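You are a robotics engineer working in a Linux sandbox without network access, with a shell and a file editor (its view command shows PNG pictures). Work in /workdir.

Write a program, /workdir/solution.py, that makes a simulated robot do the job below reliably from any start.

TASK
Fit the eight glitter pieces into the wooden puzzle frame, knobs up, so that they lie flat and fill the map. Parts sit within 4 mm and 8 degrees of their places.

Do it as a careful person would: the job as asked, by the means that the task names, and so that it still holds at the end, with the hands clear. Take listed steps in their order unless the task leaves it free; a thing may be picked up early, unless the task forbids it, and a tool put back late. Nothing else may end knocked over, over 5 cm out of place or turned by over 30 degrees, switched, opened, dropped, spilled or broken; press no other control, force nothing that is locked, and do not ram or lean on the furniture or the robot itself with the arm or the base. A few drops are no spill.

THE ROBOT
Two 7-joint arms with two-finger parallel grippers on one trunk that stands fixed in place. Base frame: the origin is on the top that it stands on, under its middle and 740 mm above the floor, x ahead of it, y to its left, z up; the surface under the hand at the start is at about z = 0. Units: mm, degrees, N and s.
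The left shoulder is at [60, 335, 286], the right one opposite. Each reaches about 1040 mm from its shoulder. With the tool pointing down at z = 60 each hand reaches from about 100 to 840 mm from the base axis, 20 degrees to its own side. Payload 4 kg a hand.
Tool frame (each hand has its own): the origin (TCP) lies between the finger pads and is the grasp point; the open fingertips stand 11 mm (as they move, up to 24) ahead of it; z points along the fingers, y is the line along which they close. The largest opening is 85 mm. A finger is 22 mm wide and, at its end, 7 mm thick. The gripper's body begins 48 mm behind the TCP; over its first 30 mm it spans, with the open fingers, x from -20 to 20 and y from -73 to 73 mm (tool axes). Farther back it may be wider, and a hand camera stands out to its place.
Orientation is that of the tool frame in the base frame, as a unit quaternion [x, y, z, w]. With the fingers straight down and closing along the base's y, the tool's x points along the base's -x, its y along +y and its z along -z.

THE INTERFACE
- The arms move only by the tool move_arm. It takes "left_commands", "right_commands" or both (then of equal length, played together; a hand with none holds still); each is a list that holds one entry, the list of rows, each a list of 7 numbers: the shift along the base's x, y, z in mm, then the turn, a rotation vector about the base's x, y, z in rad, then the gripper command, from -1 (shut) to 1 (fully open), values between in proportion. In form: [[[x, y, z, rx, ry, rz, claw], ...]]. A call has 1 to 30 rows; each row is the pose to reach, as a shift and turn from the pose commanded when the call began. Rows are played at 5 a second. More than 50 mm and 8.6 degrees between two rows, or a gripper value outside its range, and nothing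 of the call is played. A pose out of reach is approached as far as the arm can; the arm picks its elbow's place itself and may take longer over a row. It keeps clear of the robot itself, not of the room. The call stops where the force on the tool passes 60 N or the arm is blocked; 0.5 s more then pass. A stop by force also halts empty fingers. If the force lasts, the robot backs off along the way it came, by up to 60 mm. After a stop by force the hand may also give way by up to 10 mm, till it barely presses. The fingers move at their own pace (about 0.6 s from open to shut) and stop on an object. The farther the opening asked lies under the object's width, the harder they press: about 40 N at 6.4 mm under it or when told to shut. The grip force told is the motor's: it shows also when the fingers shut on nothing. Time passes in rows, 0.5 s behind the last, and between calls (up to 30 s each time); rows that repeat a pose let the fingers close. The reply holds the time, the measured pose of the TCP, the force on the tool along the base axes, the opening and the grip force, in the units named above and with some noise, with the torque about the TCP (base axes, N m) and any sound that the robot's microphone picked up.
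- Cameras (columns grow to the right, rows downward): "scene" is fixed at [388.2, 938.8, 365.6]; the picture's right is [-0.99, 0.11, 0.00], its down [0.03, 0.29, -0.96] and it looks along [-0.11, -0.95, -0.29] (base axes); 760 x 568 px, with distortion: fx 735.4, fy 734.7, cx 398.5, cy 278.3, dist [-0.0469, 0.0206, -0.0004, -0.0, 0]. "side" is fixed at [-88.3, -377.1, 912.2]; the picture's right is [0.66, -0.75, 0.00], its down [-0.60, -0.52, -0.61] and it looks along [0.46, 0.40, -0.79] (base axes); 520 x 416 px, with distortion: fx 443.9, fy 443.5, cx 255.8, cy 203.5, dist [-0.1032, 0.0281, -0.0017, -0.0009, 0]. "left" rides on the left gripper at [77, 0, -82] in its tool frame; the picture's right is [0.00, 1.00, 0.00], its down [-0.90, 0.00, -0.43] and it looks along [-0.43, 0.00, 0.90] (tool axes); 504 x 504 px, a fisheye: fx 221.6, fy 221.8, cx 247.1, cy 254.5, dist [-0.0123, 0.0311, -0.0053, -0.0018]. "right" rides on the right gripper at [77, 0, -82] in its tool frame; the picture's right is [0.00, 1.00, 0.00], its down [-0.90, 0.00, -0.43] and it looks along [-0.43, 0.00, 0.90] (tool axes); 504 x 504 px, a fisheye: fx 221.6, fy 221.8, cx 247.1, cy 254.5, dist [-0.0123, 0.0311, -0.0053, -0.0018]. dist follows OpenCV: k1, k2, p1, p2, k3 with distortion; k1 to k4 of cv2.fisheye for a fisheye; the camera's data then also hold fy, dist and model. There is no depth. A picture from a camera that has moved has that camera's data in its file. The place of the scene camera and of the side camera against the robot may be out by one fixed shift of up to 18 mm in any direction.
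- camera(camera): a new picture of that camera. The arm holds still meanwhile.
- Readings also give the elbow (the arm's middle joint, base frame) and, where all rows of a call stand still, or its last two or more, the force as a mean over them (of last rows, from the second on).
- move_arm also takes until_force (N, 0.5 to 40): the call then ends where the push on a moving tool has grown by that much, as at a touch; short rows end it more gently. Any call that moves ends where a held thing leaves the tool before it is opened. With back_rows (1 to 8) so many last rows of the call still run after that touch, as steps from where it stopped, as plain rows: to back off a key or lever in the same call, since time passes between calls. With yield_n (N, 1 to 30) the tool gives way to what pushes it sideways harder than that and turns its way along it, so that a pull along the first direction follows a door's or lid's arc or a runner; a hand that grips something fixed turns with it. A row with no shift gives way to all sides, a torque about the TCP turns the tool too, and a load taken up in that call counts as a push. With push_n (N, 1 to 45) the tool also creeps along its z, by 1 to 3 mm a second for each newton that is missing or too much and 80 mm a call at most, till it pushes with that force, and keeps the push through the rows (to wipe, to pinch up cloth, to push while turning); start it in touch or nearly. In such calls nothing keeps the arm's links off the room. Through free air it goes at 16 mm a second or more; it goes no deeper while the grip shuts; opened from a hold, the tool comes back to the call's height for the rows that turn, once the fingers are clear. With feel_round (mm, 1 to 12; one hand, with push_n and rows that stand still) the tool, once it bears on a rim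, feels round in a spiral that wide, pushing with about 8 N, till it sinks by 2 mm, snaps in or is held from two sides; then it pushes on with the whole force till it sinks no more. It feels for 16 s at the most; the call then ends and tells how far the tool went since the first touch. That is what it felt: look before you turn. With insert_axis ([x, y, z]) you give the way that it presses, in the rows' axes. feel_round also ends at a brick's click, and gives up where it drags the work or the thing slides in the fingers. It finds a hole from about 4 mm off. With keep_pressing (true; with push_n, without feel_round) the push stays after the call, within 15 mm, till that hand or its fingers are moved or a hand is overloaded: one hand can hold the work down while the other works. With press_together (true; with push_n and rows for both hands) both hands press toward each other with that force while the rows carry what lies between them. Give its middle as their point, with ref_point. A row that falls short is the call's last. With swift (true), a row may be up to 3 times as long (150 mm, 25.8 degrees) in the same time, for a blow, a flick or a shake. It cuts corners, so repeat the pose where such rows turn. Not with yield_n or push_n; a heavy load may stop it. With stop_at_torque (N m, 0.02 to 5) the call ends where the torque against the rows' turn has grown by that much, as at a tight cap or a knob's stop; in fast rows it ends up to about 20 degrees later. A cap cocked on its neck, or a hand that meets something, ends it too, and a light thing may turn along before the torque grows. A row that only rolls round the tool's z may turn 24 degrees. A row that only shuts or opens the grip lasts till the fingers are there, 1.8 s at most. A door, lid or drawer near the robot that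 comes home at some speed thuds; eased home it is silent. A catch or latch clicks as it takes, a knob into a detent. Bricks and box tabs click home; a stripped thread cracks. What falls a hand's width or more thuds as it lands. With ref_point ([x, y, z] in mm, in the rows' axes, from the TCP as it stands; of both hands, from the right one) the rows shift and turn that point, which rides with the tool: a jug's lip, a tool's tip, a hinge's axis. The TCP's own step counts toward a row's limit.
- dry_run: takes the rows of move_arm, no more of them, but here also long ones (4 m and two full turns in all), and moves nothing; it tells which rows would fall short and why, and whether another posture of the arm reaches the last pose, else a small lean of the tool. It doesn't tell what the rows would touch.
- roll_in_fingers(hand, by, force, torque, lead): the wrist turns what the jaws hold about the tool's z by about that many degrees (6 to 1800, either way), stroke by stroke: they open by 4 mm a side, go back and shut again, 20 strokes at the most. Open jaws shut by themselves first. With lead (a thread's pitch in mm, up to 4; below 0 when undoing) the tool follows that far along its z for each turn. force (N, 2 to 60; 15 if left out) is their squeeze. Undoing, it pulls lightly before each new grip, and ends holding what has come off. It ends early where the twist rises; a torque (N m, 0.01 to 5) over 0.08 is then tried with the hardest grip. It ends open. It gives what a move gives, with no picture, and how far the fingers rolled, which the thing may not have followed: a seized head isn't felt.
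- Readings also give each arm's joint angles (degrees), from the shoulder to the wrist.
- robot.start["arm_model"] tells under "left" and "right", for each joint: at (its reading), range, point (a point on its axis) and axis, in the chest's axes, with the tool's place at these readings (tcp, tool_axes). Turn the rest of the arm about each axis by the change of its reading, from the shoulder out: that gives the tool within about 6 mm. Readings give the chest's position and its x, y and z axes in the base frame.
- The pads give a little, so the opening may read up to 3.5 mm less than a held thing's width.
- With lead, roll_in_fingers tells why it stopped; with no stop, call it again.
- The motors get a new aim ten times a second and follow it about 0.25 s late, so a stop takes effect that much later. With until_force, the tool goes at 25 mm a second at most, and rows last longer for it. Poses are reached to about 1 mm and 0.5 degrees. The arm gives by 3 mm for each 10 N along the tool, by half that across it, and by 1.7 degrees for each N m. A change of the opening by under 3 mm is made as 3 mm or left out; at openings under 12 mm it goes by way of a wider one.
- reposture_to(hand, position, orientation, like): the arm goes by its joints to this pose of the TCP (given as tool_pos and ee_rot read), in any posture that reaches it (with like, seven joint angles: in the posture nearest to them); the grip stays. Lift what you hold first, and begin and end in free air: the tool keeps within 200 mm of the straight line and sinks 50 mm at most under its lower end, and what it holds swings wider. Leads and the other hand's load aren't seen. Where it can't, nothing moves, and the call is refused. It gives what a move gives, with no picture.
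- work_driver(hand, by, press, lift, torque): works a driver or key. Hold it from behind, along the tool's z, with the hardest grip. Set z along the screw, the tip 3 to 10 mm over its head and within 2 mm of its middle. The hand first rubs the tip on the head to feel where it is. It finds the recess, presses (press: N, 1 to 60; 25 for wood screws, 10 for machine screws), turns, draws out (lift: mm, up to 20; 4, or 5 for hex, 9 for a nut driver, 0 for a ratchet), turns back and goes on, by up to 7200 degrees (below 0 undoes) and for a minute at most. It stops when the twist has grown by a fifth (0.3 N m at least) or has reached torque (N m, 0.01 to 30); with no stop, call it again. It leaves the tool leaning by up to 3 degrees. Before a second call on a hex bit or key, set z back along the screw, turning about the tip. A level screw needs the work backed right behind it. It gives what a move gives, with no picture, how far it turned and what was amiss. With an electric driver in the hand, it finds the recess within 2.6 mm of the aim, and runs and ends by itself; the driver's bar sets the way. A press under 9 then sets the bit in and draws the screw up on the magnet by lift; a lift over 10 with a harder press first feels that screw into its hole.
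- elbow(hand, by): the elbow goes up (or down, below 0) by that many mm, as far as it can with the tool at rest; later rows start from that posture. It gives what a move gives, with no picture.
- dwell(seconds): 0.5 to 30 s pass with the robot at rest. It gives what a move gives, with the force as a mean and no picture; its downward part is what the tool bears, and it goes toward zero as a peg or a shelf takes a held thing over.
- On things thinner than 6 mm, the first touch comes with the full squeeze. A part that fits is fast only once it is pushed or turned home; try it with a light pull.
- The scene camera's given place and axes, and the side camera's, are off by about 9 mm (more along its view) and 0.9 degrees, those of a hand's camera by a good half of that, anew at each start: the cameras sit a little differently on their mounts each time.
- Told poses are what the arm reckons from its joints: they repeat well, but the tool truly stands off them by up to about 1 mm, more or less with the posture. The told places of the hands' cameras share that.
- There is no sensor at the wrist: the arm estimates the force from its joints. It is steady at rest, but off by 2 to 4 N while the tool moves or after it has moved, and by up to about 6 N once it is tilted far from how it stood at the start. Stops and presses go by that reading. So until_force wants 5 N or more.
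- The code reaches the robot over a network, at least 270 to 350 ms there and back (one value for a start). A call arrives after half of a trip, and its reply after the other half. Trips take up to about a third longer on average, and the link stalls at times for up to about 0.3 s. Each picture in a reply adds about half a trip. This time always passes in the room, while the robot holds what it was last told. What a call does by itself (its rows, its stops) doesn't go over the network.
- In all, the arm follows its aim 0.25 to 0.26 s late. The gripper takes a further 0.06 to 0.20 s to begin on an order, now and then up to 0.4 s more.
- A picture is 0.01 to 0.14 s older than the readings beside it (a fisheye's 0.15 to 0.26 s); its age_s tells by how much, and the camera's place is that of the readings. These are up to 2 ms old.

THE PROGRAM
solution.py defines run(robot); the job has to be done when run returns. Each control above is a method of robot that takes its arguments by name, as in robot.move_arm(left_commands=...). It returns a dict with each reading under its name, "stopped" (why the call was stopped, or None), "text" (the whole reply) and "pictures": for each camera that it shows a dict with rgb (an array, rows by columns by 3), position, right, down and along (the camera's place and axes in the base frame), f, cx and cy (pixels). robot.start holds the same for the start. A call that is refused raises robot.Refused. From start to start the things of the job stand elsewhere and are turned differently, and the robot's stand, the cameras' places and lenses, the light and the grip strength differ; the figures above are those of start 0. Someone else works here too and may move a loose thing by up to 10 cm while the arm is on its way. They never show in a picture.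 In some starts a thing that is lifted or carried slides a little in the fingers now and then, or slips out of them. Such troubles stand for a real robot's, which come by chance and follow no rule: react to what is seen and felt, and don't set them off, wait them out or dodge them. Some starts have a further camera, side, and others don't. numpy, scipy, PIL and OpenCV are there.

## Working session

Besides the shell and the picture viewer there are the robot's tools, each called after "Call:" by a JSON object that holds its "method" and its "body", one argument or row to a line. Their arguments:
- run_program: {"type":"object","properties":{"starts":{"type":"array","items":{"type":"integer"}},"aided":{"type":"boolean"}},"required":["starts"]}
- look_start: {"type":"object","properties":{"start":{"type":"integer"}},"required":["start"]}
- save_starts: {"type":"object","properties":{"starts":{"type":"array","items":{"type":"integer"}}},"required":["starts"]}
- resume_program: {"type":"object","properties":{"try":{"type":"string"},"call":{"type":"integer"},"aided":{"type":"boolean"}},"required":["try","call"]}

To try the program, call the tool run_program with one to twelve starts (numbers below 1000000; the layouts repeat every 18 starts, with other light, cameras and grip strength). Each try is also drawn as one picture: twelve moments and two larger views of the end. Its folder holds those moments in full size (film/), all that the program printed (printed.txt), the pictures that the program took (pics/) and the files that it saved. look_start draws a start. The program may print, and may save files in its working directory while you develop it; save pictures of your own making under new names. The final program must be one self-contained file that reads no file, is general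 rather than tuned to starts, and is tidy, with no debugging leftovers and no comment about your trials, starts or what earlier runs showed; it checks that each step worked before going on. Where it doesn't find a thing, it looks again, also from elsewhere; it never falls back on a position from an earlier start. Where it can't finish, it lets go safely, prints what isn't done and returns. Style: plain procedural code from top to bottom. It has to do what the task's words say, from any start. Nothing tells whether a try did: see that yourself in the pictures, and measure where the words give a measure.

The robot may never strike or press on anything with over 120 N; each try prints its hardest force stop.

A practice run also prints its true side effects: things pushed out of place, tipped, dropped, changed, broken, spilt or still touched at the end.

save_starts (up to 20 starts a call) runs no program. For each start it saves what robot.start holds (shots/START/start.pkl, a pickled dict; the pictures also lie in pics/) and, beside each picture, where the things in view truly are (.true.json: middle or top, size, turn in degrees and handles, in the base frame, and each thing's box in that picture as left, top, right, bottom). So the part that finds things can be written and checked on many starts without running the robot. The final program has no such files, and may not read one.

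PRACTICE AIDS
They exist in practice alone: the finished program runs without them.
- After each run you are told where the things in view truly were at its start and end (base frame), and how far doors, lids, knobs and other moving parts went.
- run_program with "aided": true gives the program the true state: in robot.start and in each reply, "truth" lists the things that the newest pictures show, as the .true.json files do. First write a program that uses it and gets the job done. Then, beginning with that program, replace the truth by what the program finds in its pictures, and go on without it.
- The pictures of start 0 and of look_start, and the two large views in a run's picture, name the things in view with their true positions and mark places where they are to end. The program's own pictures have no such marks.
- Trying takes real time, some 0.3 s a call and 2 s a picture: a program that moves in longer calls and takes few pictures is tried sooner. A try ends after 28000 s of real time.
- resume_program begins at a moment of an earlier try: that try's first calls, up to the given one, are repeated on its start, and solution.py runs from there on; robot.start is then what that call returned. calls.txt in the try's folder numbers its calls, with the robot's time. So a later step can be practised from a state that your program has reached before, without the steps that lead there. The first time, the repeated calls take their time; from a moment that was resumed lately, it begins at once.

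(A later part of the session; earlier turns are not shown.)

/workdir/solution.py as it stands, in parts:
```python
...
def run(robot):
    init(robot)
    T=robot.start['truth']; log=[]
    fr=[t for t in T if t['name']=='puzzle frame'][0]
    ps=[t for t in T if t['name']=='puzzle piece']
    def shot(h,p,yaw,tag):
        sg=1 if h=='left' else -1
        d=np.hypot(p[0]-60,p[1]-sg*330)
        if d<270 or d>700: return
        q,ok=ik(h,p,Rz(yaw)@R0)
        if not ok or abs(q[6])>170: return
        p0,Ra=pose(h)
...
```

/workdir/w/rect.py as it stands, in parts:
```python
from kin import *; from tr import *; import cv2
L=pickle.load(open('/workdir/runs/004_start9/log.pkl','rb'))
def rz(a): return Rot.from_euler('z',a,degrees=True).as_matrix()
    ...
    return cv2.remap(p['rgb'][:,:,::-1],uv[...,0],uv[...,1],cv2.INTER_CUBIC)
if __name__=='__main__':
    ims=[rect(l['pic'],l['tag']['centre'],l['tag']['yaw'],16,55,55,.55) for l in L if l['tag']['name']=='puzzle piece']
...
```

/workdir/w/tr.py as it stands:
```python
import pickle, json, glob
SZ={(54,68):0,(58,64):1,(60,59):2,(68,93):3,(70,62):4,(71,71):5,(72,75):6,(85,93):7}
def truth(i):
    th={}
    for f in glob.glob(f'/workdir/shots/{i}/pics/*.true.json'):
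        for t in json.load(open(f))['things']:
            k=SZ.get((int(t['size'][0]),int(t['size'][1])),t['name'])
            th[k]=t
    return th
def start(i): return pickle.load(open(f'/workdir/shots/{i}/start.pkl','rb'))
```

View /workdir/w/a.png

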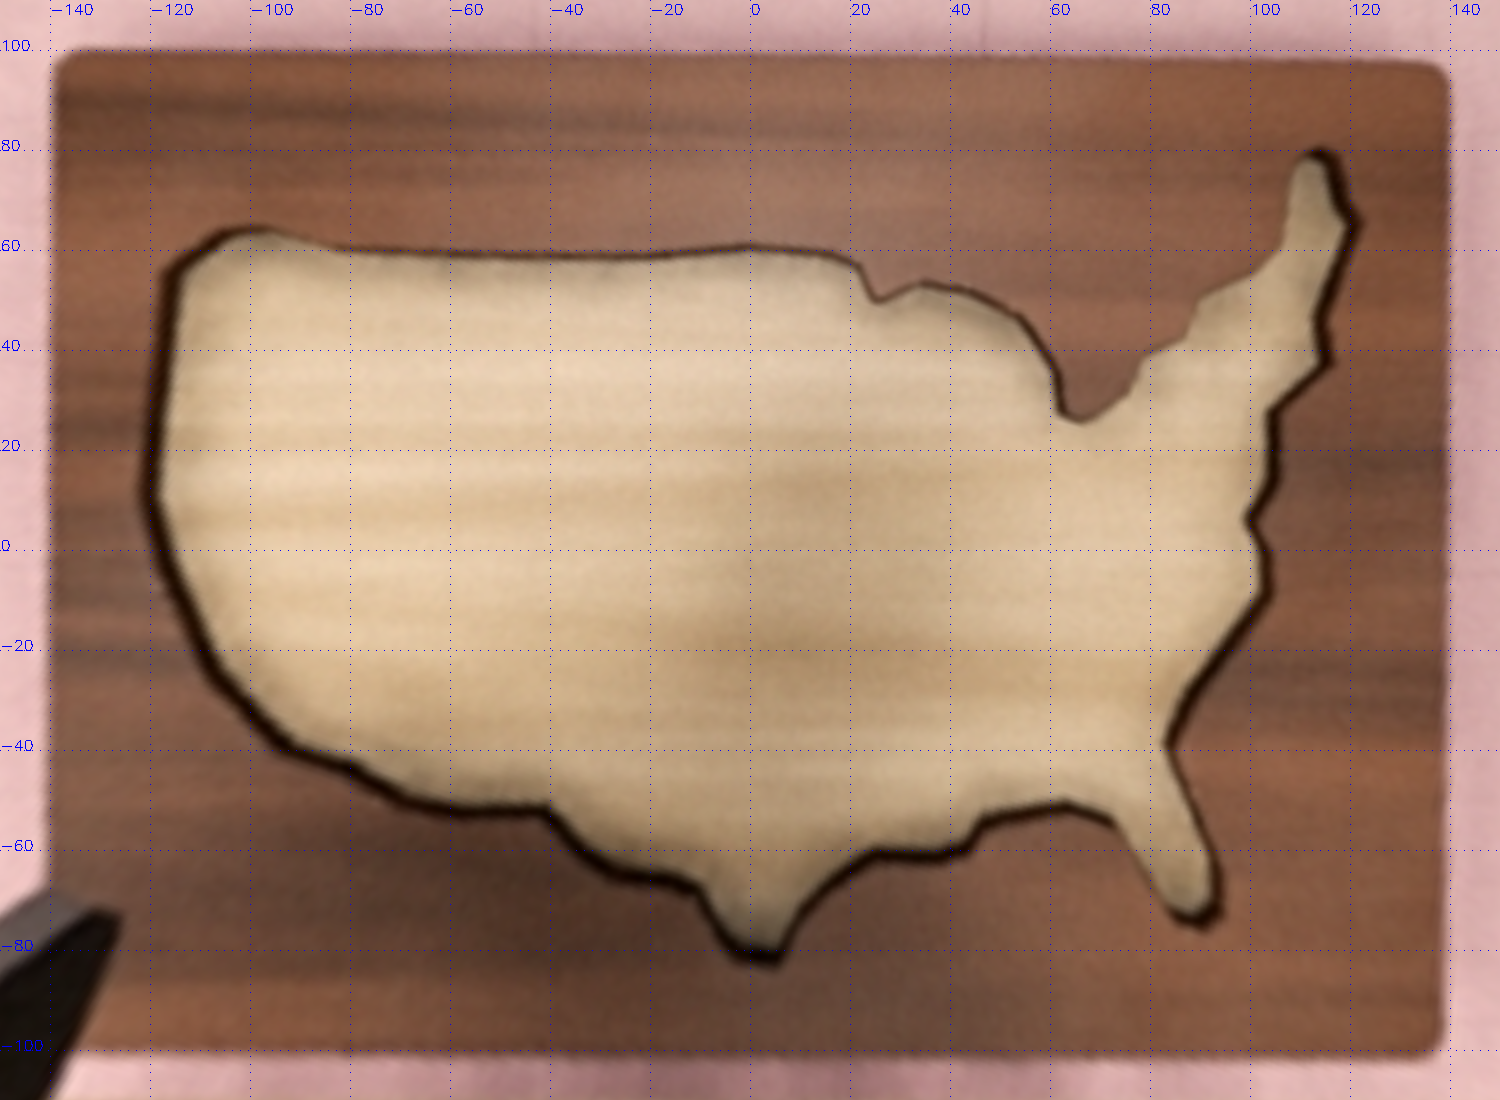

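```bash
cd /workdir/w; cat > ba.py <<'E'
import numpy as np, cv2, pickle
from scipy.spatial.transform import Rotation as Rot
from scipy.ndimage import map_coordinates, gaussian_filter1d
import scipy.sparse as sp, scipy.sparse.linalg as spl
from tr import SZ
np.set_printoptions(precision=2,suppress=True,linewidth=200)
def T_(v):
    T=np.eye(4); T[:3,:3]=cv2.Rodrigues(np.radians(np.asarray(v[3:],float)))[0]; T[:3,3]=v[:3]; return T
def camT(p):
    T=np.eye(4); U,_,V=np.linalg.svd(np.c_[p['right'],p['down'],p['along']]); T[:3,:3]=U@V; T[:3,3]=p['position']; return T
def ap(T,X): return X@T[:3,:3].T+T[:3,3]
def fish(p,X,di=(0,0,0,0)):
    r=np.hypot(X[...,0],X[...,1])+1e-9; th=np.arctan2(r,X[...,2]); k=p['dist']; t2=th*th
    s=th*(1+di[0]/100+t2*(k[0]+di[3]/100+t2*(k[1]+t2*(k[2]+t2*k[3]))))/r
    return np.stack([p['f']*X[...,0]*s+p['cx']+di[1],p['fy']*X[...,1]*s+p['cy']+di[2]],-1)
def resample(P,step):
    P=np.asarray(P,float); Q=np.vstack([P,P[:1]]); s=np.r_[0,np.cumsum(np.linalg.norm(np.diff(Q,axis=0),axis=1))]
    t=np.linspace(0,s[-1],int(s[-1]/step),endpoint=False)
    return np.c_[np.interp(t,s,Q[:,0]),np.interp(t,s,Q[:,1])]
def ccw(P):
    P=np.asarray(P,float); return P if np.sum(P[:,0]*np.roll(P[:,1],-1)-P[:,1]*np.roll(P[:,0],-1))>0 else P[::-1]
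def samples(P,step,trim):
    I=[];W=[]
    for i in range(len(P)):
        L=np.linalg.norm(P[(i+1)%len(P)]-P[i]); n=max(1,int(round((L-2*trim)/step)))
        w=(np.linspace(trim,L-trim,n+1)/L) if L>2*trim+step/2 else np.array([.5])
        I+= [i]*len(w); W+=list(w)
    return np.array(I),np.array(W)
def pts(P,I,W):
    A=P[I];B=P[(I+1)%len(P)]; t=(B-A)/np.linalg.norm(B-A,axis=1)[:,None]
    return A+(B-A)*W[:,None],np.c_[t[:,1],-t[:,0]]
def inside(P,X):
    c=P.astype(np.float32); return np.array([cv2.pointPolygonTest(c,(float(x),float(y)),True) for x,y in X])
def profile(img,uv,n,reach,st=.25):
    s=np.arange(-reach,reach+.01,st); t=np.c_[-n[:,1],n[:,0]]
    out=0
    for k in (-.7,0,.7):
        g=(uv[:,None]+s[None,:,None]*n[:,None]+k*t[:,None]).astype(np.float32)
        out=out+cv2.remap(img,g[...,0],g[...,1],cv2.INTER_CUBIC)/3
    return s,out
def peak(s,g):
    i=np.clip(g.argmax(1),1,len(s)-2); r=np.arange(len(g)); a,b,c=g[r,i-1],g[r,i],g[r,i+1]
    return s[i]+(s[1]-s[0])*np.clip(.5*(a-c)/(a-2*b+c-1e-9),-1,1),b,(i>1)&(i<len(s)-2)
def gripmask(rgb):
    m=(cv2.GaussianBlur(rgb.max(2),(0,0),1.5)<45).astype(np.uint8); m=cv2.morphologyEx(m,cv2.MORPH_OPEN,np.ones((9,9),np.uint8))
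    yy,xx=np.mgrid[:504,:504]; m[np.hypot(xx-251,yy-251)>243]=1
    m[(yy>280)&(abs(xx-250)>60)]=1; m[yy>385]=1
    return cv2.dilate(m,np.ones((9,9),np.uint8))>0
E
cat > baf.py <<'E'
from ba import *
CAV=ccw([(-118,56), (-106,64), (-97,65), (-84,61), (-56,59.5), (-20,59), (0,61.5), (16,59.5), (22,57), (25.5,50.5), (34,54), (44,52.5), (54,47), (61.5,36), (62.5,28), (66,25.5), (70,26.5), (76,31), (79,39), (87,42.5), (89.5,50), (100,55), (106.5,61), (108.5,77), (114,81), (117.5,78), (119,71), (122.5,65), (115.5,46), (117,37), (106,28), (106,14), (101.5,6), (104.5,-1), (104.5,-10), (90,-29), (85,-39), (94,-62), (94.5,-73), (90,-76.5), (84,-74), (73,-56), (63,-52.5), (47,-56), (44,-61), (37,-63), (25,-62.5), (17,-67.5), (11,-74), (6,-84), (-4,-83), (-11.5,-70), (-28,-66), (-34,-62), (-42,-53.5), (-58,-54), (-70,-52), (-81,-45), (-93,-41), (-109,-26), (-122,8)])
CAV=ap(T_([.6,1,0,0,0,.6]),np.c_[CAV,0*CAV[:,0]])[:,:2]
V=[]
for i in (0,11,14):
    for l in pickle.load(open(f'/workdir/runs/006_start{i}/log.pkl','rb')):
        if l['tag']['name']=='puzzle frame':
            p=l['pic']; V.append(dict(s=i,h=l['h'],p=p,T=camT(p),img=cv2.GaussianBlur(p['rgb'].astype(np.float32).mean(2),(0,0),.6),mask=gripmask(p['rgb']),tag=l['tag'],j=l['j']))
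X={}; SIG={}
def add(k,v,s):
    if k not in X: X[k]=np.array(v,float); SIG[k]=(np.array(v,float),np.broadcast_to(np.array(s,float),X[k].shape))
add('cav',CAV.ravel(),1.5); add('geo',[8,140,100],[2,1,1]); add('di',[0,0,0,0],[1,2,2,1])
for n,v in enumerate(V):
    t=v['tag']; add(('F',v['s']),[t['centre'][0],t['centre'][1],t['centre'][2]+10.3,0,0,t['yaw']],[5,5,3,3,3,3])
    add(('M',v['s'],v['h']),[0]*6,[4,4,4,.5,.5,.5]); add(('V',n),[0]*6,[.3,.3,.3,.05,.05,.05]); add(('B',v['s'],v['h']),[0,0,0],.5)
I,W=samples(CAV,2.,1.)
so=np.r_[np.linspace(-.93,.93,30)]; 
def model(n,X,kind):
    v=V[n]; P=X['cav'].reshape(-1,2); d,a,b=X['geo']
    F=X['F',v['s']]; TF=T_([*F[:3],F[3],F[4],0])@T_([0,0,0,0,0,F[5]])
    T=np.linalg.inv(v['T']@T_(X['M',v['s'],v['h']])@T_(X['V',n]))@TF
    xy,nr=pts(P,I,W); o=np.ones(30)
    xo=np.vstack([np.c_[a*so,b*o],np.c_[a*so,-b*o],np.c_[a*o,b*so],np.c_[-a*o,b*so]]); no=np.repeat([[0,1],[0,-1],[1,0],[-1,0]],30,0)
    Q=np.vstack([np.c_[xy,0*I],np.c_[xy,0*I-d],np.c_[xo,np.zeros(120)]]); N=np.vstack([nr,nr,no])
    if kind is not None: return fish(v['p'],ap(T,Q[kind]),X['di'])
    return T,Q,N
def measure(n,reach):
    v=V[n]; T,Q,N=model(n,X,None); c=np.linalg.inv(T)[:3,3]; m=len(I); P=X['cav'].reshape(-1,2)
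    uv=fish(v['p'],ap(T,Q),X['di']); t=fish(v['p'],ap(T,Q+np.c_[-N[:,1],N[:,0],0*N[:,0]]*.1),X['di'])-uv
    nn=np.c_[-t[:,1],t[:,0]]/np.linalg.norm(t,axis=1)[:,None]
    face=((c[:2]-Q[:,:2])*N).sum(1)
    wall=np.abs(((uv[m:2*m]-uv[:m])*nn[:m]).sum(1))
    up=Q[m:2*m,:2]+(c[:2]-Q[m:2*m,:2])*(X['geo'][0]/(c[2]+X['geo'][0]))
    use=np.r_[(face[:m]>3)|((face[:m]<0)&(wall>3)),(face[:m]<0)&(wall>2)&(inside(P,up)>.3),face[2*m:]<-3]
    cls=np.r_[np.where(face[:m]>0,0,1),np.zeros(m,int),np.full(120,2)]
    iu=np.clip(uv.round().astype(int),0,503); use&=~v['mask'][iu[:,1],iu[:,0]]
    k=np.nonzero(use)[0]; s,pr=profile(v['img'],uv[k],nn[k],reach)
    g=np.gradient(pr,axis=1)*4*np.where(cls[k]==0,-1,1)[:,None]
    o,st,ok=peak(s,g); ok&=st>4
    k=k[ok]; return k,uv[k]+o[ok,None]*nn[k],nn[k],cls[k]
def solve(reach,scale,free):
    keys=[k for k in X if free(k)]; off=dict(zip(keys,np.cumsum([0]+[len(X[k]) for k in keys]))); NP=sum(len(X[k]) for k in keys)
    H=np.zeros((NP,NP)); g=np.zeros(NP); R=[]
    for n,v in enumerate(V):
        k,q,nn,cls=measure(n,reach); B=('B',v['s'],v['h'])
        f=lambda X:((model(n,X,k)-q)*nn).sum(1)+X[B][cls]
        r=f(X); w=1/(1+(r/scale)**2)**2/.5**2/3; cols=[];J=[]
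        for key in ('cav','geo','di',('F',v['s']),('M',v['s'],v['h']),('V',n),B):
            if key not in off: continue
            for j in range(len(X[key])):
                Y=dict(X); Y[key]=X[key].copy(); Y[key][j]+=.01; J.append((f(Y)-r)/.01); cols.append(off[key]+j)
        J=np.array(J).T; H[np.ix_(cols,cols)]+=J.T@(J*w[:,None]); g[cols]+=J.T@(w*r); R.append(r)
    for k in keys:
        m,s=SIG[k]; i=off[k]+np.arange(len(m)); H[i,i]+=1/s**2; g[i]+=(X[k]-m)/s**2
    d=-np.linalg.solve(H,g)
    for k in keys: X[k]=X[k]+d[off[k]:off[k]+len(X[k])]
    R=np.concatenate(R); print(reach,len(R),'mad',np.median(abs(R))*1.48,'geo',X['geo'],'di',X['di'])
if __name__=='__main__':
    for re,sc in ((12,10),(12,8),(9,5),(6,3),(4,2)): solve(re,sc,lambda k:k[0] in 'FM')
    for re,sc in ((4,2),(3,1.5),(3,1)): solve(re,sc,lambda k:k[0] in 'FMV')
    for re,sc in ((3,1.5),(2.5,1),(2,.7),(2,.7),(2,.6)): solve(re,sc,lambda k:True)
    for k in X:
        if k[0] in 'FMB': print(k,X[k])
    print(np.std([X['V',n] for n in range(len(V))],0))
    pickle.dump(X,open('baf.pkl','wb'))
E
time python3 baf.py
```

```text
12 33698 mad 4.373164338277331 geo [  8. 140. 100.] di [0. 0. 0. 0.]
12 34458 mad 1.4273017710112668 geo [  8. 140. 100.] di [0. 0. 0. 0.]
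9 34442 mad 1.2713201108177423 geo [  8. 140. 100.] di [0. 0. 0. 0.]
6 34415 mad 1.2578748408080176 geo [  8. 140. 100.] di [0. 0. 0. 0.]
4 34049 mad 1.2430531892973198 geo [  8. 140. 100.] di [0. 0. 0. 0.]
4 33985 mad 1.2254331737944792 geo [  8. 140. 100.] di [0. 0. 0. 0.]
3 34436 mad 0.5779533154186584 geo [  8. 140. 100.] di [0. 0. 0. 0.]
3 34476 mad 0.5146547760083439 geo [  8. 140. 100.] di [0. 0. 0. 0.]
3 34488 mad 0.5023145715018869 geo [  6.79 141.13 101.3 ] di [-0.04  0.41 -0.15 -0.17]
2.5 31086 mad 0.25055706478703155 geo [  6.54 141.18 101.38] di [ 0.01  0.32 -0.19 -0.19]
2 30294 mad 0.2356509457851229 geo [  6.46 141.23 101.43] di [ 0.05  0.3  -0.18 -0.19]
2 30058 mad 0.23209112218610697 geo [  6.4  141.26 101.45] di [ 0.07  0.31 -0.18 -0.19]
2 29837 mad 0.22927855421079832 geo [  6.37 141.3  101.48] di [ 0.08  0.29 -0.16 -0.19]
('F', 0) [249.75  18.98  27.4   -0.02  -0.83  10.18]
('M', 0, 'left') [ 4.33 -1.12 -0.78 -0.02  0.64 -0.12]
('B', 0, 'left') [-0.11  0.94  0.16]
('M', 0, 'right') [ 2.6   4.16  3.82 -0.56 -0.21 -0.  ]
('B', 0, 'right') [-0.02  0.76  0.06]
('F', 11) [346.21  27.88  27.42   0.06  -0.09 -89.25]
('M', 11, 'left') [-1.21 -1.05 -0.81  0.05  0.28 -0.09]
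('B', 11, 'left') [-0.02  0.67  0.  ]
('M', 11, 'right') [-0.65 -1.28 -1.24 -0.27  0.43 -0.77]
('B', 11, 'right') [ 0.02  0.64 -0.03]
('F', 14) [300.82 -69.51  28.53  -0.07  -0.   -92.89]
('M', 14, 'left') [-5.31  0.1   3.54  0.34  0.36 -0.21]
('B', 14, 'left') [-0.07  0.94  0.18]
('M', 14, 'right') [-4.37 -0.95 -7.62 -0.02  0.03  0.07]
('B', 14, 'right') [-0.07  0.77  0.06]
[0.67 0.59 0.34 0.05 0.05 0.03]
real	0m27.067s
user	0m44.409s
sys	0m0.491s
```

```bash
cd /workdir/w; cat > t1.py <<'E'
import baf; from baf import *
X.update(pickle.load(open('baf.pkl','rb')))
for n,v in enumerate(V):
    if v['s']!=0: continue
    print(v['s'],v['h'][0],v['T'][:3,3].round(),v['j'].round(),v['T'][:3,:3]@X['V',n][:3],v['T'][:3,:3]@X['V',n][3:])
ims=[]
for n in (1,4,14):
    v=V[n]; k,q,nn,cls=measure(n,2); im=cv2.resize(v['p']['rgb'][:,:,::-1],None,fx=5,fy=5,interpolation=cv2.INTER_CUBIC)
    T,Q,N=model(n,X,None); uv=fish(v['p'],ap(T,Q),X['di'])
    for u in uv[k]: cv2.circle(im,tuple(((u+.5)*5).astype(int)),1,(0,255,0),-1)
    ims.append(im)
cv2.imwrite('a.png',ims[1][300:1400,500:2000])
E
python3 t1.py
```

```text
0 l [238. -14. 232.] [ 51.  17.  -2. 119.   1.  44.  56.] [-0.47 -0.51 -0.16] [-0.05  0.05 -0.01]
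0 l [262.  51. 142.] [ 41.  27.  -2. 131.   2.  22.  66.] [-0.45 -0.8  -0.05] [-0.05  0.04 -0.02]
0 l [227. -43. 142.] [ 56.  30.  -1. 122.   1.  28.  52.] [-0.01 -0.54  0.04] [-0.02  0.01  0.01]
0 l [285.   8. 232.] [ 63.  16.   0. 121.   0.  43. -43.] [-0.29 -0.78 -0.08] [-0.08  0.03  0.01]
0 l [219.  32. 143.] [ 72.  25.  -0. 135.   0.  20. -52.] [-0.01 -0.69 -0.05] [-0.03 -0.    0.02]
0 l [313.  -3. 142.] [ 58.  30.  -1. 122.   2.  27. -41.] [-0.53 -0.44  0.05] [-0.03  0.01  0.02]
0 l [263.  54. 232.] [  65.   22.    2.  111.   -1.   46. -132.] [-0.22 -0.56  0.02] [-0.07  0.02  0.  ]
0 l [239. -11. 142.] [  71.   37.    2.  106.   -2.   37. -138.] [-0.4  -0.72  0.02] [-0.04  0.03 -0.01]
0 l [273.  83. 142.] [  61.   31.    2.  120.   -2.   29. -128.] [-0.24 -0.87  0.09] [-0.07  0.03 -0.02]
0 l [216.  33. 232.] [ 52.  23.  -4. 110.   2.  47. 143.] [-0.26 -0.45  0.06] [-0.05  0.03 -0.01]
0 l [281.   8. 142.] [ 47.  38.  -4. 103.   4.  38. 146.] [-0.48 -0.8  -0.06] [-0.05  0.03 -0.01]
0 l [188.  43. 142.] [ 55.  32.  -4. 120.   4.  29. 139.] [-0.38 -0.7   0.12] [-0.05  0.04  0.01]
0 r [238.  53. 230.] [ 57.  21.   0. 114.   0.  45.  53.] [ 0.27  0.74 -0.06] [ 0.08 -0.04  0.01]
0 r [261. -13. 141.] [ 46.  29.  -1. 126.   1.  25.  62.] [ 0.45  0.85 -0.11] [ 0.05 -0.03 -0.01]
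0 r [226.  81. 140.] [ 60.  33.  -0. 116.   0.  31.  50.] [0.48 0.5  0.1 ] [ 0.03 -0.03 -0.02]
0 r [284.  31. 230.] [ 66.  20.   1. 115.  -1.  45. -45.] [0.26 0.5  0.05] [ 0.06 -0.04  0.  ]
0 r [218.   7. 140.] [ 74.  28.   0. 128.  -1.  23. -53.] [0.32 0.85 0.06] [ 0.05 -0.02  0.  ]
0 r [313.  41. 140.] [ 62.  33.  -1. 116.   0.  31. -42.] [0.18 0.76 0.04] [0.04 0.01 0.02]
0 r [262. -17. 231.] [  67.   26.    2.  104.   -1.   50. -134.] [ 0.04  0.48 -0.25] [ 0.05 -0.01  0.  ]
0 r [238.  49. 140.] [  73.   40.    2.   99.   -2.   41. -139.] [0.3  0.7  0.06] [ 0.04 -0.03 -0.02]
0 r [272. -44. 140.] [  64.   34.    2.  114.   -2.   33. -130.] [ 0.5   0.78 -0.09] [ 0.04 -0.03 -0.  ]
0 r [215.   6. 231.] [ 55.  27.  -4. 104.   2.  50. 140.] [ 0.27  0.58 -0.  ] [ 0.06 -0.04  0.  ]
0 r [281.  30. 141.] [ 52.  41.  -1.  97.   1.  42. 146.] [0.26 0.55 0.19] [ 0.04 -0.03  0.  ]
0 r [187.  -5. 141.] [ 58.  34.  -2. 113.   2.  33. 138.] [0.37 0.62 0.01] [ 0.03 -0.02  0.  ]
```

View /workdir/w/a.png

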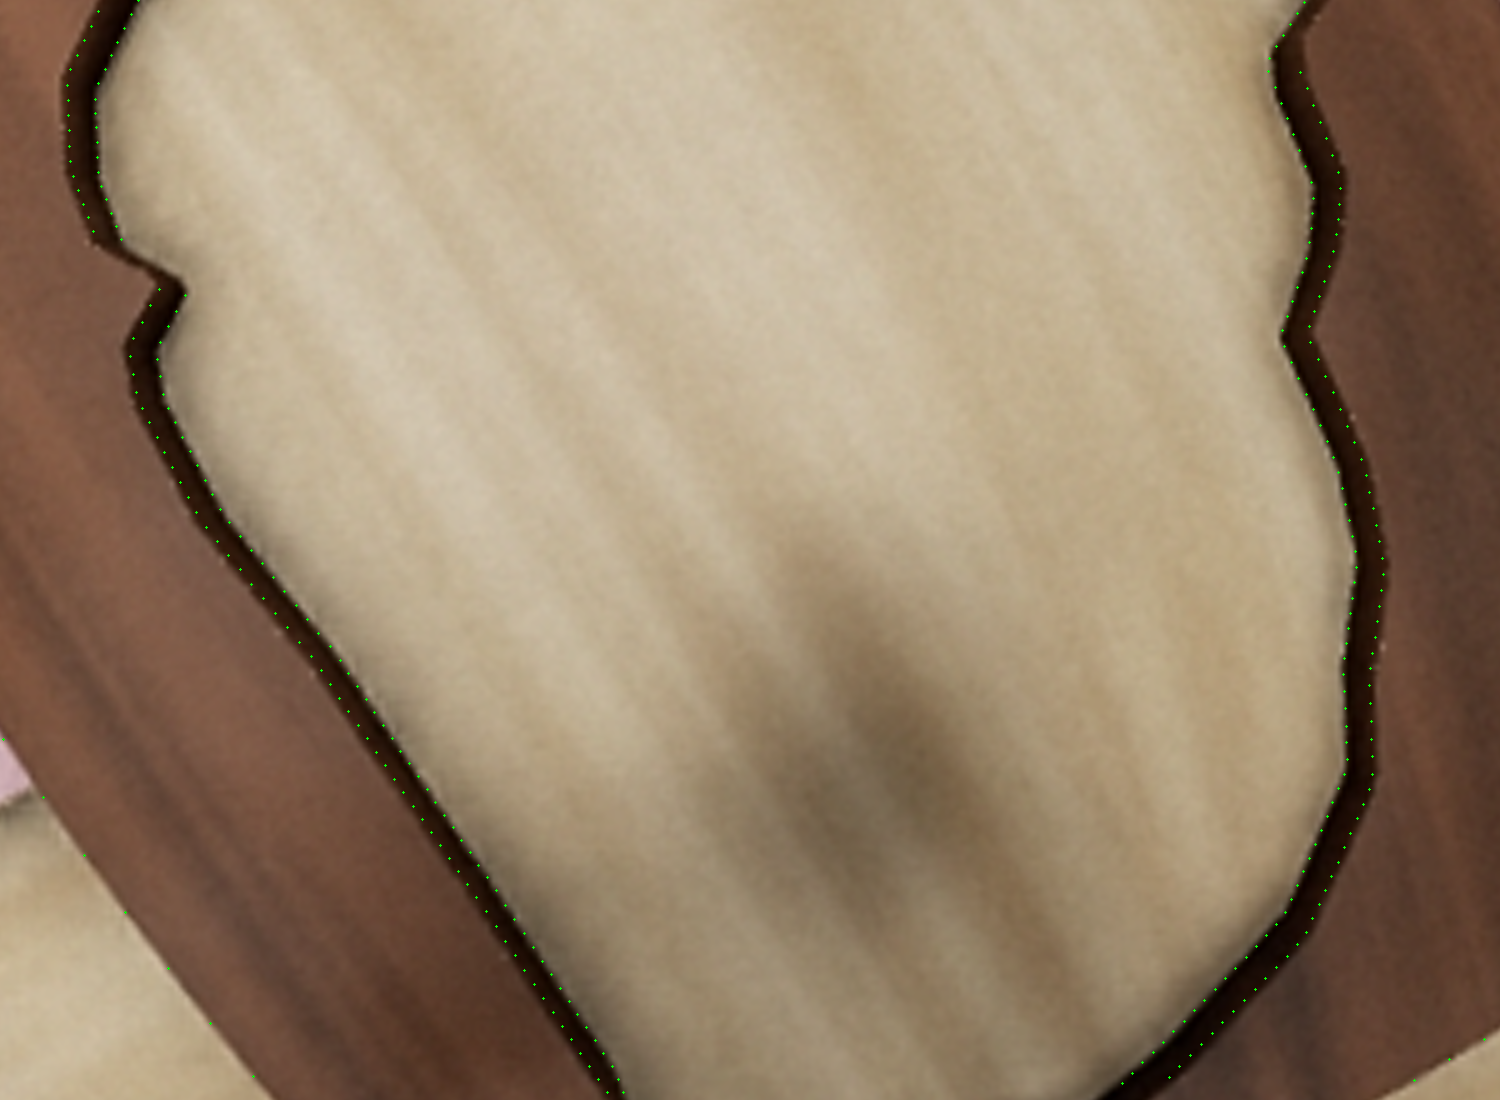

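```bash
cd /workdir/w; sed -i "s#^for i in (0,11,14):#LOG={0:'006_start0',11:'006_start11',14:'006_start14',9:'004_start9'}\nfor i in LOG:#; s#f'/workdir/runs/006_start{i}/log.pkl'#f'/workdir/runs/{LOG[i]}/log.pkl'#; s#('F',v\['s'\])#('F',v['s'],v['h'])#g; s#X\['F',v\['s'\]\]#X['F',v['s'],v['h']]#" baf.py; python3 baf.py | tail -27; cat > t2.py <<'E'
from ba import *
X=pickle.load(open('baf.pkl','rb'))
LOG={0:'006_start0',11:'006_start11',14:'006_start14',9:'004_start9'}
G={}
for i in LOG:
    for l in pickle.load(open(f'/workdir/runs/{LOG[i]}/log.pkl','rb')):
        k=SZ.get((int(l['tag']['size'][0]),int(l['tag']['size'][1])))
        if k is not None: G.setdefault((k,i),[]).append(l)
ims=[]
for k,i in ((0,0),(1,9),(2,9),(3,0),(4,0),(5,14),(6,11),(7,9)):
    A=[]
    for l in G[k,i]:
        t=l['tag']; T=np.linalg.inv(camT(l['pic'])@T_(X['M',i,l['h']]))@T_([*t['centre'][:2],15.5,0,0,t['yaw']])
        x,y=np.meshgrid(np.arange(-50,50,.25),np.arange(50,-50,-.25))
        uv=fish(l['pic'],ap(T,np.stack([x,y,0*x],-1))).astype(np.float32)
        A.append(cv2.remap(l['pic']['rgb'][:,:,::-1],uv[...,0],uv[...,1],cv2.INTER_CUBIC))
    im=np.median(A,0).astype(np.uint8); im=cv2.convertScaleAbs(im,alpha=1.35)
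    for a in range(-40,41,10):
        im[::5,(a+50)*4]=(255,0,0); im[(50-a)*4,::5]=(255,0,0)
        cv2.putText(im,str(a),((a+50)*4-10,10),0,.35,(0,0,0),1); cv2.putText(im,str(a),(0,(50-a)*4),0,.35,(0,0,0),1)
    ims.append(im)
cv2.imwrite('a.png',np.vstack([np.hstack(ims[:4]),np.hstack(ims[4:])]))
E
python3 t2.py
```

```text
2 39904 mad 0.2271047997746071 geo [  6.4  141.33 101.51] di [ 0.04  0.33 -0.34 -0.19]
2 39713 mad 0.2244358468963621 geo [  6.37 141.35 101.54] di [ 0.05  0.31 -0.33 -0.19]
('F', 0, 'left') [250.18  19.84  27.27  -0.02  -0.83  10.17]
('M', 0, 'left') [ 4.33 -1.21 -0.65  0.02  0.64 -0.12]
('B', 0, 'left') [-0.11  0.94  0.14]
('F', 0, 'right') [249.33  18.12  27.93  -0.    -0.82  10.19]
('M', 0, 'right') [ 2.59  4.33  3.36 -0.53 -0.2   0.  ]
('B', 0, 'right') [-0.03  0.75  0.05]
('F', 11, 'left') [344.7   28.2   28.5    0.04  -0.02 -89.16]
('M', 11, 'left') [-1.25 -0.61 -1.76  0.08  0.33 -0.17]
('B', 11, 'left') [-0.02  0.67 -0.02]
('F', 11, 'right') [347.73  27.55  28.55   0.09  -0.16 -89.33]
('M', 11, 'right') [-0.62 -0.82 -2.22 -0.23  0.4  -0.69]
('B', 11, 'right') [ 0.    0.63 -0.05]
('F', 14, 'left') [301.69 -69.83  30.25  -0.05  -0.03 -93.  ]
('M', 14, 'left') [-5.26  0.79  2.01  0.38  0.31 -0.11]
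('B', 14, 'left') [-0.08  0.93  0.15]
('F', 14, 'right') [299.84 -69.17  26.69  -0.07   0.04 -92.88]
('M', 14, 'right') [-4.28 -1.85 -5.98  0.01  0.03  0.06]
('B', 14, 'right') [-0.07  0.78  0.05]
('F', 9, 'left') [334.51 -16.98  29.7    0.09   0.06 -90.65]
('M', 9, 'left') [-1.97  1.58  1.54 -0.32  0.42  0.14]
('B', 9, 'left') [-0.13  0.92  0.15]
('F', 9, 'right') [334.81 -19.86  30.4   -0.01   0.03 -90.68]
('M', 9, 'right') [ 3.9   0.22  2.51 -0.51  0.35 -0.25]
('B', 9, 'right') [ 0.02  0.67 -0.  ]
[0.14 0.15 0.13 0.02 0.01 0.02]
```

View /workdir/w/a.png

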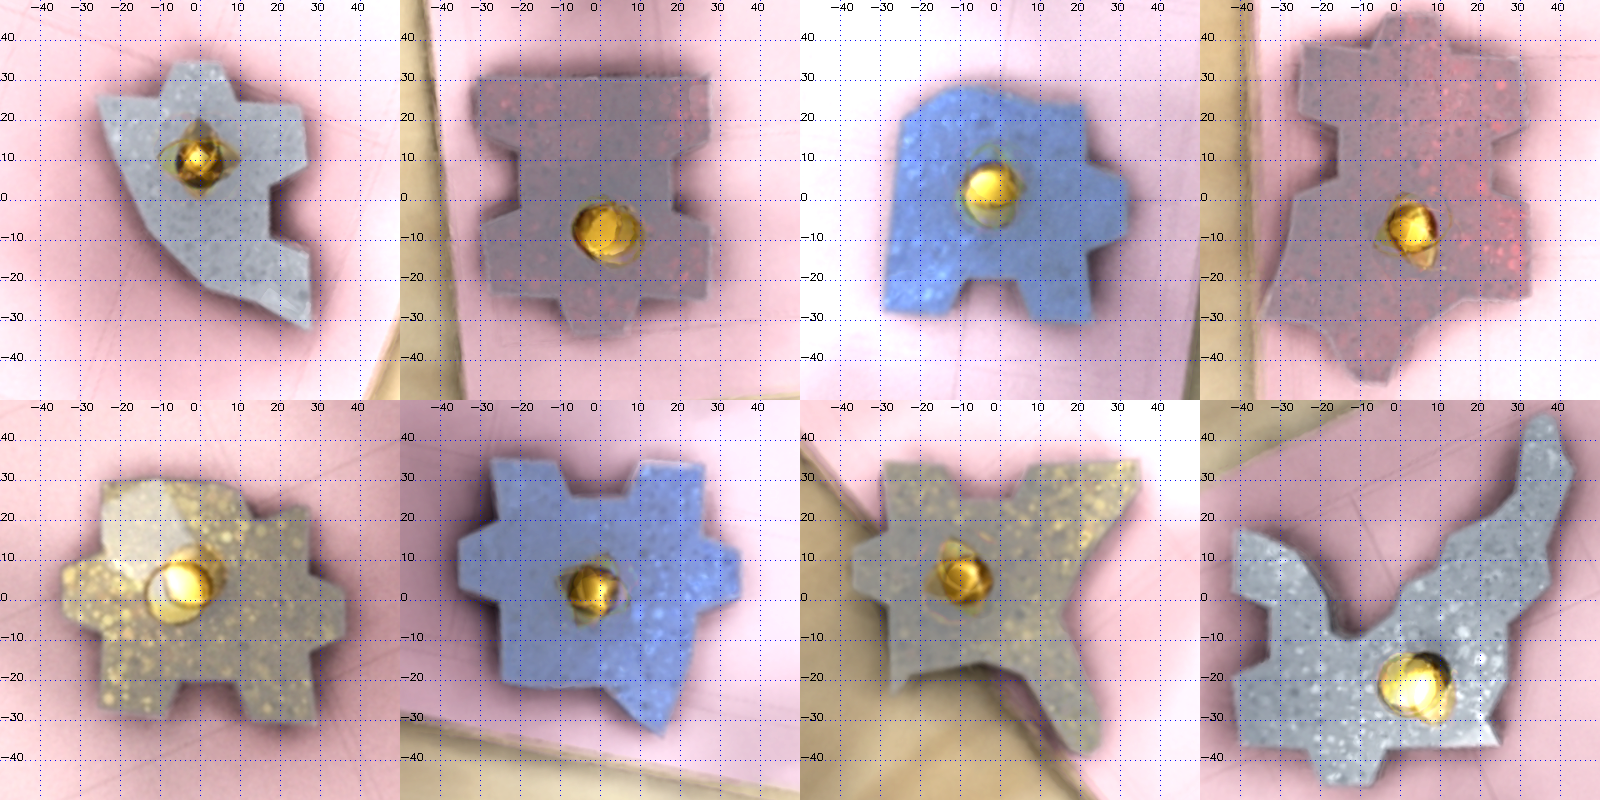

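```bash
cd /workdir/w; cat > p0.py <<'E'
P0=[
[(-26,26.5), (-10,25.5), (-6,35), (5.5,34.5), (9,25), (25.5,24), (27,9), (17.5,3.5), (17.5,-9), (27,-13.5), (27.5,-32), (15,-25.5), (1.5,-21.5), (-13,-7), (-24,17)],
[(-31,31), (-12,30.5),(8,30.5), (27.5,31), (27.5,15), (18,10.5), (18,-2), (27.5,-6.5), (26.5,-24.5), (10,-24.5), (6.5,-34), (-7,-34), (-10.5,-24), (-27.5,-24), (-30,-6), (-20.5,-1), (-20.5,11), (-31,16)],
[(-25,20.5), (-13,28.5), (-4,28.5), (8,24.5), (21,24), (22,9.5), (31.5,5), (32,-8), (22,-12.5), (23,-30.5), (9,-31), (4,-20), (-8.5,-20), (-13,-28.5), (-29,-27.5),(-27.5,-5)],
[(-24,39), (-7,37.5), (-3,47), (9,47), (13,37.5), (30.5,36), (32,19), (22.5,14), (22.5,2.5), (32,-2), (33,-24), (15,-24.5), (8,-30), (1,-37), (-3,-45.5), (-11,-45), (-19,-33), (-34,-29), (-29,-13), (-26.5,1.5), (-16,6), (-16,18), (-25.5,22)],
[(-24.5,29), (-10,30), (6,29), (11,26), (13.5,20), (24,24), (27.5,22.5), (27,6), (36,1), (36,-9.5), (27.5,-13.5), (28.5,-30.5), (12.5,-30), (8.5,-20.5), (-5,-20.5), (-9,-30), (-26,-28), (-25,-8.5), (-34.5,-4), (-34.5,8), (-24,12)],
[(-27,35.5), (-11,35), (-7,25.5), (6.5,25.5), (10,34.5), (26,34), (25.5,17), (35,12), (35,1), (25,-3.5), (21,-20), (16,-34), (11,-31), (1.5,-21.5), (-15,-22), (-24.5,-20.5), (-25.5,-1), (-35.5,3.5), (-35.5,15.5), (-25.5,20)],
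[(-29,34.5), (-14,34), (-10.5,25), (4,25), (8,34.5), (35,35), (35,28.5), (21.5,11), (15.5,-2), (25,-26), (25.5,-35), (22,-38.5), (17,-37), (6,-19), (-6,-16), (-23,-19), (-27.5,-23), (-28,-1.5), (-37,3), (-37,14), (-28,18)],
[(-41.5,18), (-32,16), (-24,11), (-18,1), (-17,-8), (-12,-10), (-7,-8), (-2,-3), (1,4), (9,8), (12,15), (22,19), (29,27), (31,43), (36,46.5), (39,44), (40,37), (43.5,32), (36.5,13), (37.5,4), (27,-5), (26.5,-19), (22.5,-28), (25,-36.5), (-3,-37), (-7,-46.5), (-19,-46), (-23,-36.5), (-40.5,-36), (-42,-18.5), (-33,-14), (-33,-2), (-42,2.5)]]
K0=[(0,10),(1,-8),(-2,2),(3,-7),(-4,3),(-2,2),(-9,6),(4,-21)]
E
cat > bap.py <<'E'
from ba import *; from p0 import *
XF=pickle.load(open('baf.pkl','rb'))
LOG={0:'006_start0',11:'006_start11',14:'006_start14',9:'004_start9'}
V=[]
for i in LOG:
    for l in pickle.load(open(f'/workdir/runs/{LOG[i]}/log.pkl','rb')):
        k=SZ.get((int(l['tag']['size'][0]),int(l['tag']['size'][1])))
        if k is None or l['tag']['tilt']>0 or (i,k) in ((9,0),(9,4)): continue
        p=l['pic']; V.append(dict(s=i,k=k,h=l['h'],p=p,T=camT(p)@T_(XF['M',i,l['h']]),img=cv2.GaussianBlur(p['rgb'].astype(np.float32),(0,0),.7),mask=gripmask(p['rgb']),tag=l['tag']))
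X={}; SIG={}
def add(k,v,s):
    if k not in X: X[k]=np.array(v,float); SIG[k]=(np.array(v,float),np.broadcast_to(np.array(s,float),X[k].shape))
add('geo',[8,18,6.2],[2,2,1]); IW={}
for k in range(8):
    P=ccw(P0[k]); add(('S',k),P.ravel(),1.); add(('K',k),K0[k],3); IW[k]=samples(P,1.5,1.)
for n,v in enumerate(V):
    t=v['tag']; F=XF['F',v['s'],v['h']]; dz=F[2]-(29 if v['s'] else 27.6)
    add(('P',v['s'],v['k']),[t['centre'][0],t['centre'][1],16+dz,0,0,t['yaw']],[2,2,2,.1,.1,1]); add(('V',n),[0]*6,[.2,.2,.2,.03,.03,.03]); add(('B',v['s'],v['h']),[0,0,0,0],.3)
an=np.linspace(0,2*np.pi,24,endpoint=False); CI=np.c_[np.cos(an),np.sin(an)]
def model(n,X,kind):
    v=V[n]; P=X['S',v['k']].reshape(-1,2); d,kh,kr=X['geo']; I,W=IW[v['k']]
    F=X['P',v['s'],v['k']]; TF=T_([*F[:3],F[3],F[4],0])@T_([0,0,0,0,0,F[5]])
    T=np.linalg.inv(v['T']@T_(X['V',n]))@TF
    xy,nr=pts(P,I,W)
    Q=np.vstack([np.c_[xy,0*I],np.c_[xy,0*I-d],np.c_[X['K',v['k']]+kr*CI,np.full(24,kh)]]); N=np.vstack([nr,nr,CI])
    if kind is not None: return fish(v['p'],ap(T,Q[kind]),XF['di'])
    return T,Q,N
def measure(n,reach):
    v=V[n]; T,Q,N=model(n,X,None); c=np.linalg.inv(T)[:3,3]; m=len(IW[v['k']][0]); P=X['S',v['k']].reshape(-1,2)
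    uv=fish(v['p'],ap(T,Q),XF['di']); t=fish(v['p'],ap(T,Q+np.c_[-N[:,1],N[:,0],0*N[:,0]]*.1),XF['di'])-uv
    nn=np.c_[-t[:,1],t[:,0]]/np.linalg.norm(t,axis=1)[:,None]
    face=((c[:2]-Q[:,:2])*N).sum(1)
    wall=np.abs(((uv[m:2*m]-uv[:m])*nn[:m]).sum(1))
    up=Q[m:2*m,:2]+(c[:2]-Q[m:2*m,:2])*(X['geo'][0]/(c[2]+X['geo'][0]))
    use=np.r_[(face[:m]<0)|(wall>3.5),(face[:m]>0)&(wall>3.5)&(inside(P,up)<-.5),face[2*m:]<0]
    for z in np.arange(0,20,3.):
        use[:2*m]&=np.linalg.norm(Q[:2*m,:2]+(c[:2]-Q[:2*m,:2])*((z-Q[:2*m,2])/(c[2]-Q[:2*m,2]))[:,None]-X['K',v['k']],axis=1)>8.5
    cls=np.r_[np.where(face[:m]<0,0,1),np.full(m,2),np.full(24,3)]
    iu=np.clip(uv.round().astype(int),0,503); use&=~v['mask'][iu[:,1],iu[:,0]]
    k=np.nonzero(use)[0]; s,pr=profile(v['img'],uv[k],nn[k],reach)
    g=np.gradient(pr,axis=1)*4; gm=g.mean(2); g=np.sqrt(gm**2+4*((g-gm[...,None])**2).sum(2))
    o,st,ok=peak(s,g); ok&=st>4
    k=k[ok]; return k,uv[k]+o[ok,None]*nn[k],nn[k],cls[k]
def solve(reach,scale,free):
    keys=[k for k in X if free(k)]; off=dict(zip(keys,np.cumsum([0]+[len(X[k]) for k in keys]))); NP=sum(len(X[k]) for k in keys)
    H=np.zeros((NP,NP)); g=np.zeros(NP); R=[];C=[]
    for n,v in enumerate(V):
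        k,q,nn,cls=measure(n,reach); B=('B',v['s'],v['h'])
        f=lambda X:((model(n,X,k)-q)*nn).sum(1)+X[B][cls]*(cls>0)
        r=f(X); w=1/(1+(r/scale)**2)**2/.5**2/2*np.array([1,.3,.1,1])[cls]; cols=[];J=[]
        for key in (('S',v['k']),('K',v['k']),'geo',('P',v['s'],v['k']),('V',n),B):
            if key not in off: continue
            for j in range(len(X[key])):
                Y=dict(X); Y[key]=X[key].copy(); Y[key][j]+=.01; J.append((f(Y)-r)/.01); cols.append(off[key]+j)
        J=np.array(J).T; H[np.ix_(cols,cols)]+=J.T@(J*w[:,None]); g[cols]+=J.T@(w*r); R.append(r); C.append(cls)
    for k in keys:
        m,s=SIG[k]; i=off[k]+np.arange(len(m)); H[i,i]+=1/s**2; g[i]+=(X[k]-m)/s**2
    d=-np.linalg.solve(H,g)
    for k in keys: X[k]=X[k]+d[off[k]:off[k]+len(X[k])]
    R=np.concatenate(R); C=np.concatenate(C); print(reach,len(R),'mad',np.array([np.median(abs(R[C==c]))*1.48 for c in range(4)]),np.bincount(C),'geo',X['geo'])
if __name__=='__main__':
    for re,sc in ((6,5),(5,3),(4,2),(4,2)): solve(re,sc,lambda k:k[0] in 'PK')
    for re,sc in ((4,2),(3,1.5),(3,1.5),(2.5,1),(2.5,1),(2,.7),(2,.7),(2,.6),(2,.6)): solve(re,sc,lambda k:True)
    for k in X:
        if k[0] in 'BK': print(k,X[k])
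    for k in range(8): P=X['S',k].reshape(-1,2); print(k,np.ptp(P,axis=0),(P.max(0)+P.min(0))/2,[np.round(X[q][2]-SIG[q][0][2],1) for q in X if q[0]=='P' and q[2]==k])
    pickle.dump(X,open('bap.pkl','wb'))
E
time python3 bap.py
```

```text
6 12941 mad [1.75 1.34 6.62 2.44] [11743    53    48  1097] geo [ 8.  18.   6.2]
5 13123 mad [0.87 1.57 6.71 0.84] [11926    53     8  1136] geo [ 8.  18.   6.2]
4 13103 mad [0.8  1.64 4.12 0.76] [11886    53    27  1137] geo [ 8.  18.   6.2]
4 13090 mad [0.79 1.64 3.94 0.79] [11868    56    28  1138] geo [ 8.  18.   6.2]
4 13095 mad [0.78 1.6  4.28 0.8 ] [11875    56    26  1138] geo [ 8.16 16.88  6.41]
3 13067 mad [0.43 0.29 2.06 0.63] [11811    68    47  1141] geo [ 8.15 16.56  6.48]
3 13035 mad [0.4  0.26 1.26 0.6 ] [11782    71    41  1141] geo [ 8.25 16.45  6.51]
2.5 12979 mad [0.4  0.26 0.95 0.58] [11720    76    50  1133] geo [ 8.33 16.3   6.55]
2.5 12974 mad [0.38 0.26 0.84 0.56] [11711    78    52  1133] geo [ 8.49 16.24  6.57]
2 12787 mad [0.38 0.22 0.65 0.54] [11542    82    55  1108] geo [ 8.5  16.15  6.6 ]
2 12741 mad [0.37 0.2  0.69 0.52] [11505    82    55  1099] geo [ 8.49 16.11  6.61]
2 12717 mad [0.36 0.23 0.72 0.53] [11487    82    55  1093] geo [ 8.48 16.05  6.63]
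2 12718 mad [0.36 0.26 0.79 0.52] [11485    82    56  1095] geo [ 8.4  16.02  6.64]
('K', 0) [0.11 9.33]
('K', 1) [-1.25 -6.93]
('K', 2) [-2.07  3.55]
('K', 3) [ 2.92 -6.81]
('K', 4) [-2.71  3.3 ]
('K', 5) [-1.49  2.07]
('K', 6) [-8.04  5.37]
('K', 7) [  6.75 -18.52]
('B', 0, 'left') [ 0.   -0.08  0.02  0.05]
('B', 0, 'right') [0.   0.   0.   0.07]
('B', 11, 'left') [ 0.    0.    0.   -0.11]
('B', 11, 'right') [ 0.   -0.02 -0.    0.07]
('B', 14, 'left') [0.   0.   0.   0.18]
('B', 14, 'right') [ 0.   -0.   -0.    0.01]
('B', 9, 'left') [ 0.   -0.05  0.   -0.34]
('B', 9, 'right') [ 0.   -0.   -0.    0.05]
0 [53.29 67.46] [0.97 0.9 ] [np.float64(1.3), np.float64(0.8), np.float64(1.0)]
1 [58.21 64.38] [-1.48 -1.23] [np.float64(0.5), np.float64(1.2), np.float64(-0.2), np.float64(1.0)]
2 [59.99 57.94] [ 1.36 -1.14] [np.float64(-0.3), np.float64(-0.1)]
3 [67.69 92.33] [-0.77  0.34] [np.float64(0.6), np.float64(0.6), np.float64(0.3), np.float64(0.8)]
4 [69.88 61.78] [ 0.9  -0.44] [np.float64(-0.0), np.float64(0.7), np.float64(0.2)]
5 [70.46 69.7 ] [0.11 0.52] [np.float64(1.0), np.float64(1.0), np.float64(1.0), np.float64(0.8)]
6 [71.94 74.07] [-0.79 -1.55] [np.float64(1.0), np.float64(0.9), np.float64(0.9), np.float64(0.8)]
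7 [84.09 92.1 ] [0.93 0.18] [np.float64(0.4), np.float64(0.6)]
real	0m16.823s
user	0m27.048s
sys	0m0.915s
```

```bash
cd /workdir/w; cat > asm.py <<'E'
from ba import *
from scipy.optimize import least_squares
XF=pickle.load(open('baf.pkl','rb')); XP=pickle.load(open('bap.pkl','rb'))
CAV=XF['cav'].reshape(-1,2); PS=[XP['S',k].reshape(-1,2) for k in range(8)]
def sd(P,X):
    A=P[None];B=np.roll(P,-1,0)[None];D=B-A; t=np.clip(((X[:,None]-A)*D).sum(2)/(D*D).sum(2),0,1)
    d=np.linalg.norm(A+t[...,None]*D-X[:,None],axis=2).min(1)
    ins=(((A[...,1]>X[:,None,1])!=(B[...,1]>X[:,None,1]))&(X[:,None,0]<A[...,0]+(X[:,None,1]-A[...,1])*D[...,0]/(D[...,1]+1e-12))).sum(1)%2
    return np.where(ins,-d,d)
t0=np.array([(-93,-19),(-38,26),(-92,36),(10,-37),(14,30),(-39,-28),(70,-36),(78,35)],float)
t0=np.array([(-94,-19),(-38,27),(-92,35),(12,-36),(13,30),(-41,-30),(70,-36),(78,34)],float)
SM=[pts(P,*samples(P,2,1.))[0] for P in PS]
def mv(P,v): a=np.radians(v[2]); return P@np.array([[np.cos(a),np.sin(a)],[-np.sin(a),np.cos(a)]])+v[:2]
def gaps(x):
    v=x[:24].reshape(8,3); Q=[mv(P,u) for P,u in zip(PS,v)]; out=[];w=[]
    for k in range(8):
        S=mv(SM[k],v[k]); D=np.array([sd(Q[j],S) if j!=k else -sd(CAV,S) for j in range(8)]); out.append(D.min(0)); w.append(D.argmin(0)==k)
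    return out,w,Q
def f(x):
    o,w,Q=gaps(x); return np.concatenate(o)-np.where(np.concatenate(w),x[24],x[25])
x=np.r_[np.c_[t0,np.zeros(8)].ravel(),1,1]
for sc in (3,.3): x=least_squares(f,x,loss='soft_l1',f_scale=sc,max_nfev=40,diff_step=None).x
print(x[:24].reshape(8,3),x[24:],np.median(abs(f(x))))
o,w,Q=gaps(x)
im=np.full((1080,1560,3),255,np.uint8); tp=lambda P:np.round(np.c_[(P[:,0]+130)*6,(90-P[:,1])*6]*16).astype(np.int32)
cv2.polylines(im,[tp(CAV)],True,(0,0,0),1,cv2.LINE_AA,4)
for k in range(8):
    cv2.polylines(im,[tp(Q[k])],True,(0,0,255) if k%2 else (255,0,0),1,cv2.LINE_AA,4); c=tp(mv(XP['K',k][None],x[3*k:3*k+3]))[0]//16; cv2.circle(im,tuple(c),39,(0,160,0)); cv2.putText(im,str(k),tuple(c),0,.8,(0,0,0))
    print(k,np.percentile(o[k][w[k]],[5,50,95]) if w[k].any() else '',np.percentile(o[k][~w[k]],[5,50,95]))
cv2.imwrite('a.png',im); pickle.dump(x,open('asm.pkl','wb'))
E
time python3 asm.py
```

```text
[[-95.35 -18.4   -0.06]
 [-41.77  29.34  -0.46]
 [-93.71  36.51   0.16]
 [  9.21 -35.95  -0.46]
 [ 10.88  31.64   0.06]
 [-42.27 -30.33  -0.21]
 [ 70.01 -35.76   0.09]
 [ 79.57  36.33   0.28]] [0.85 0.94] 0.10711164929185724
0 [0.55 0.93 1.21] [0.9  0.99 1.34]
1 [0.59 0.76 0.92] [0.51 0.91 1.18]
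2 [0.74 0.85 1.11] [0.58 0.93 1.34]
3 [0.43 0.73 0.91] [0.67 0.9  1.11]
4 [0.46 0.61 0.67] [0.65 0.91 1.23]
5 [0.61 0.79 0.92] [0.64 0.96 1.21]
6 [0.68 0.87 0.96] [0.72 0.96 1.13]
7 [0.76 0.99 1.17] [0.72 1.   1.23]
real	0m13.499s
user	0m14.576s
sys	0m0.096s
```

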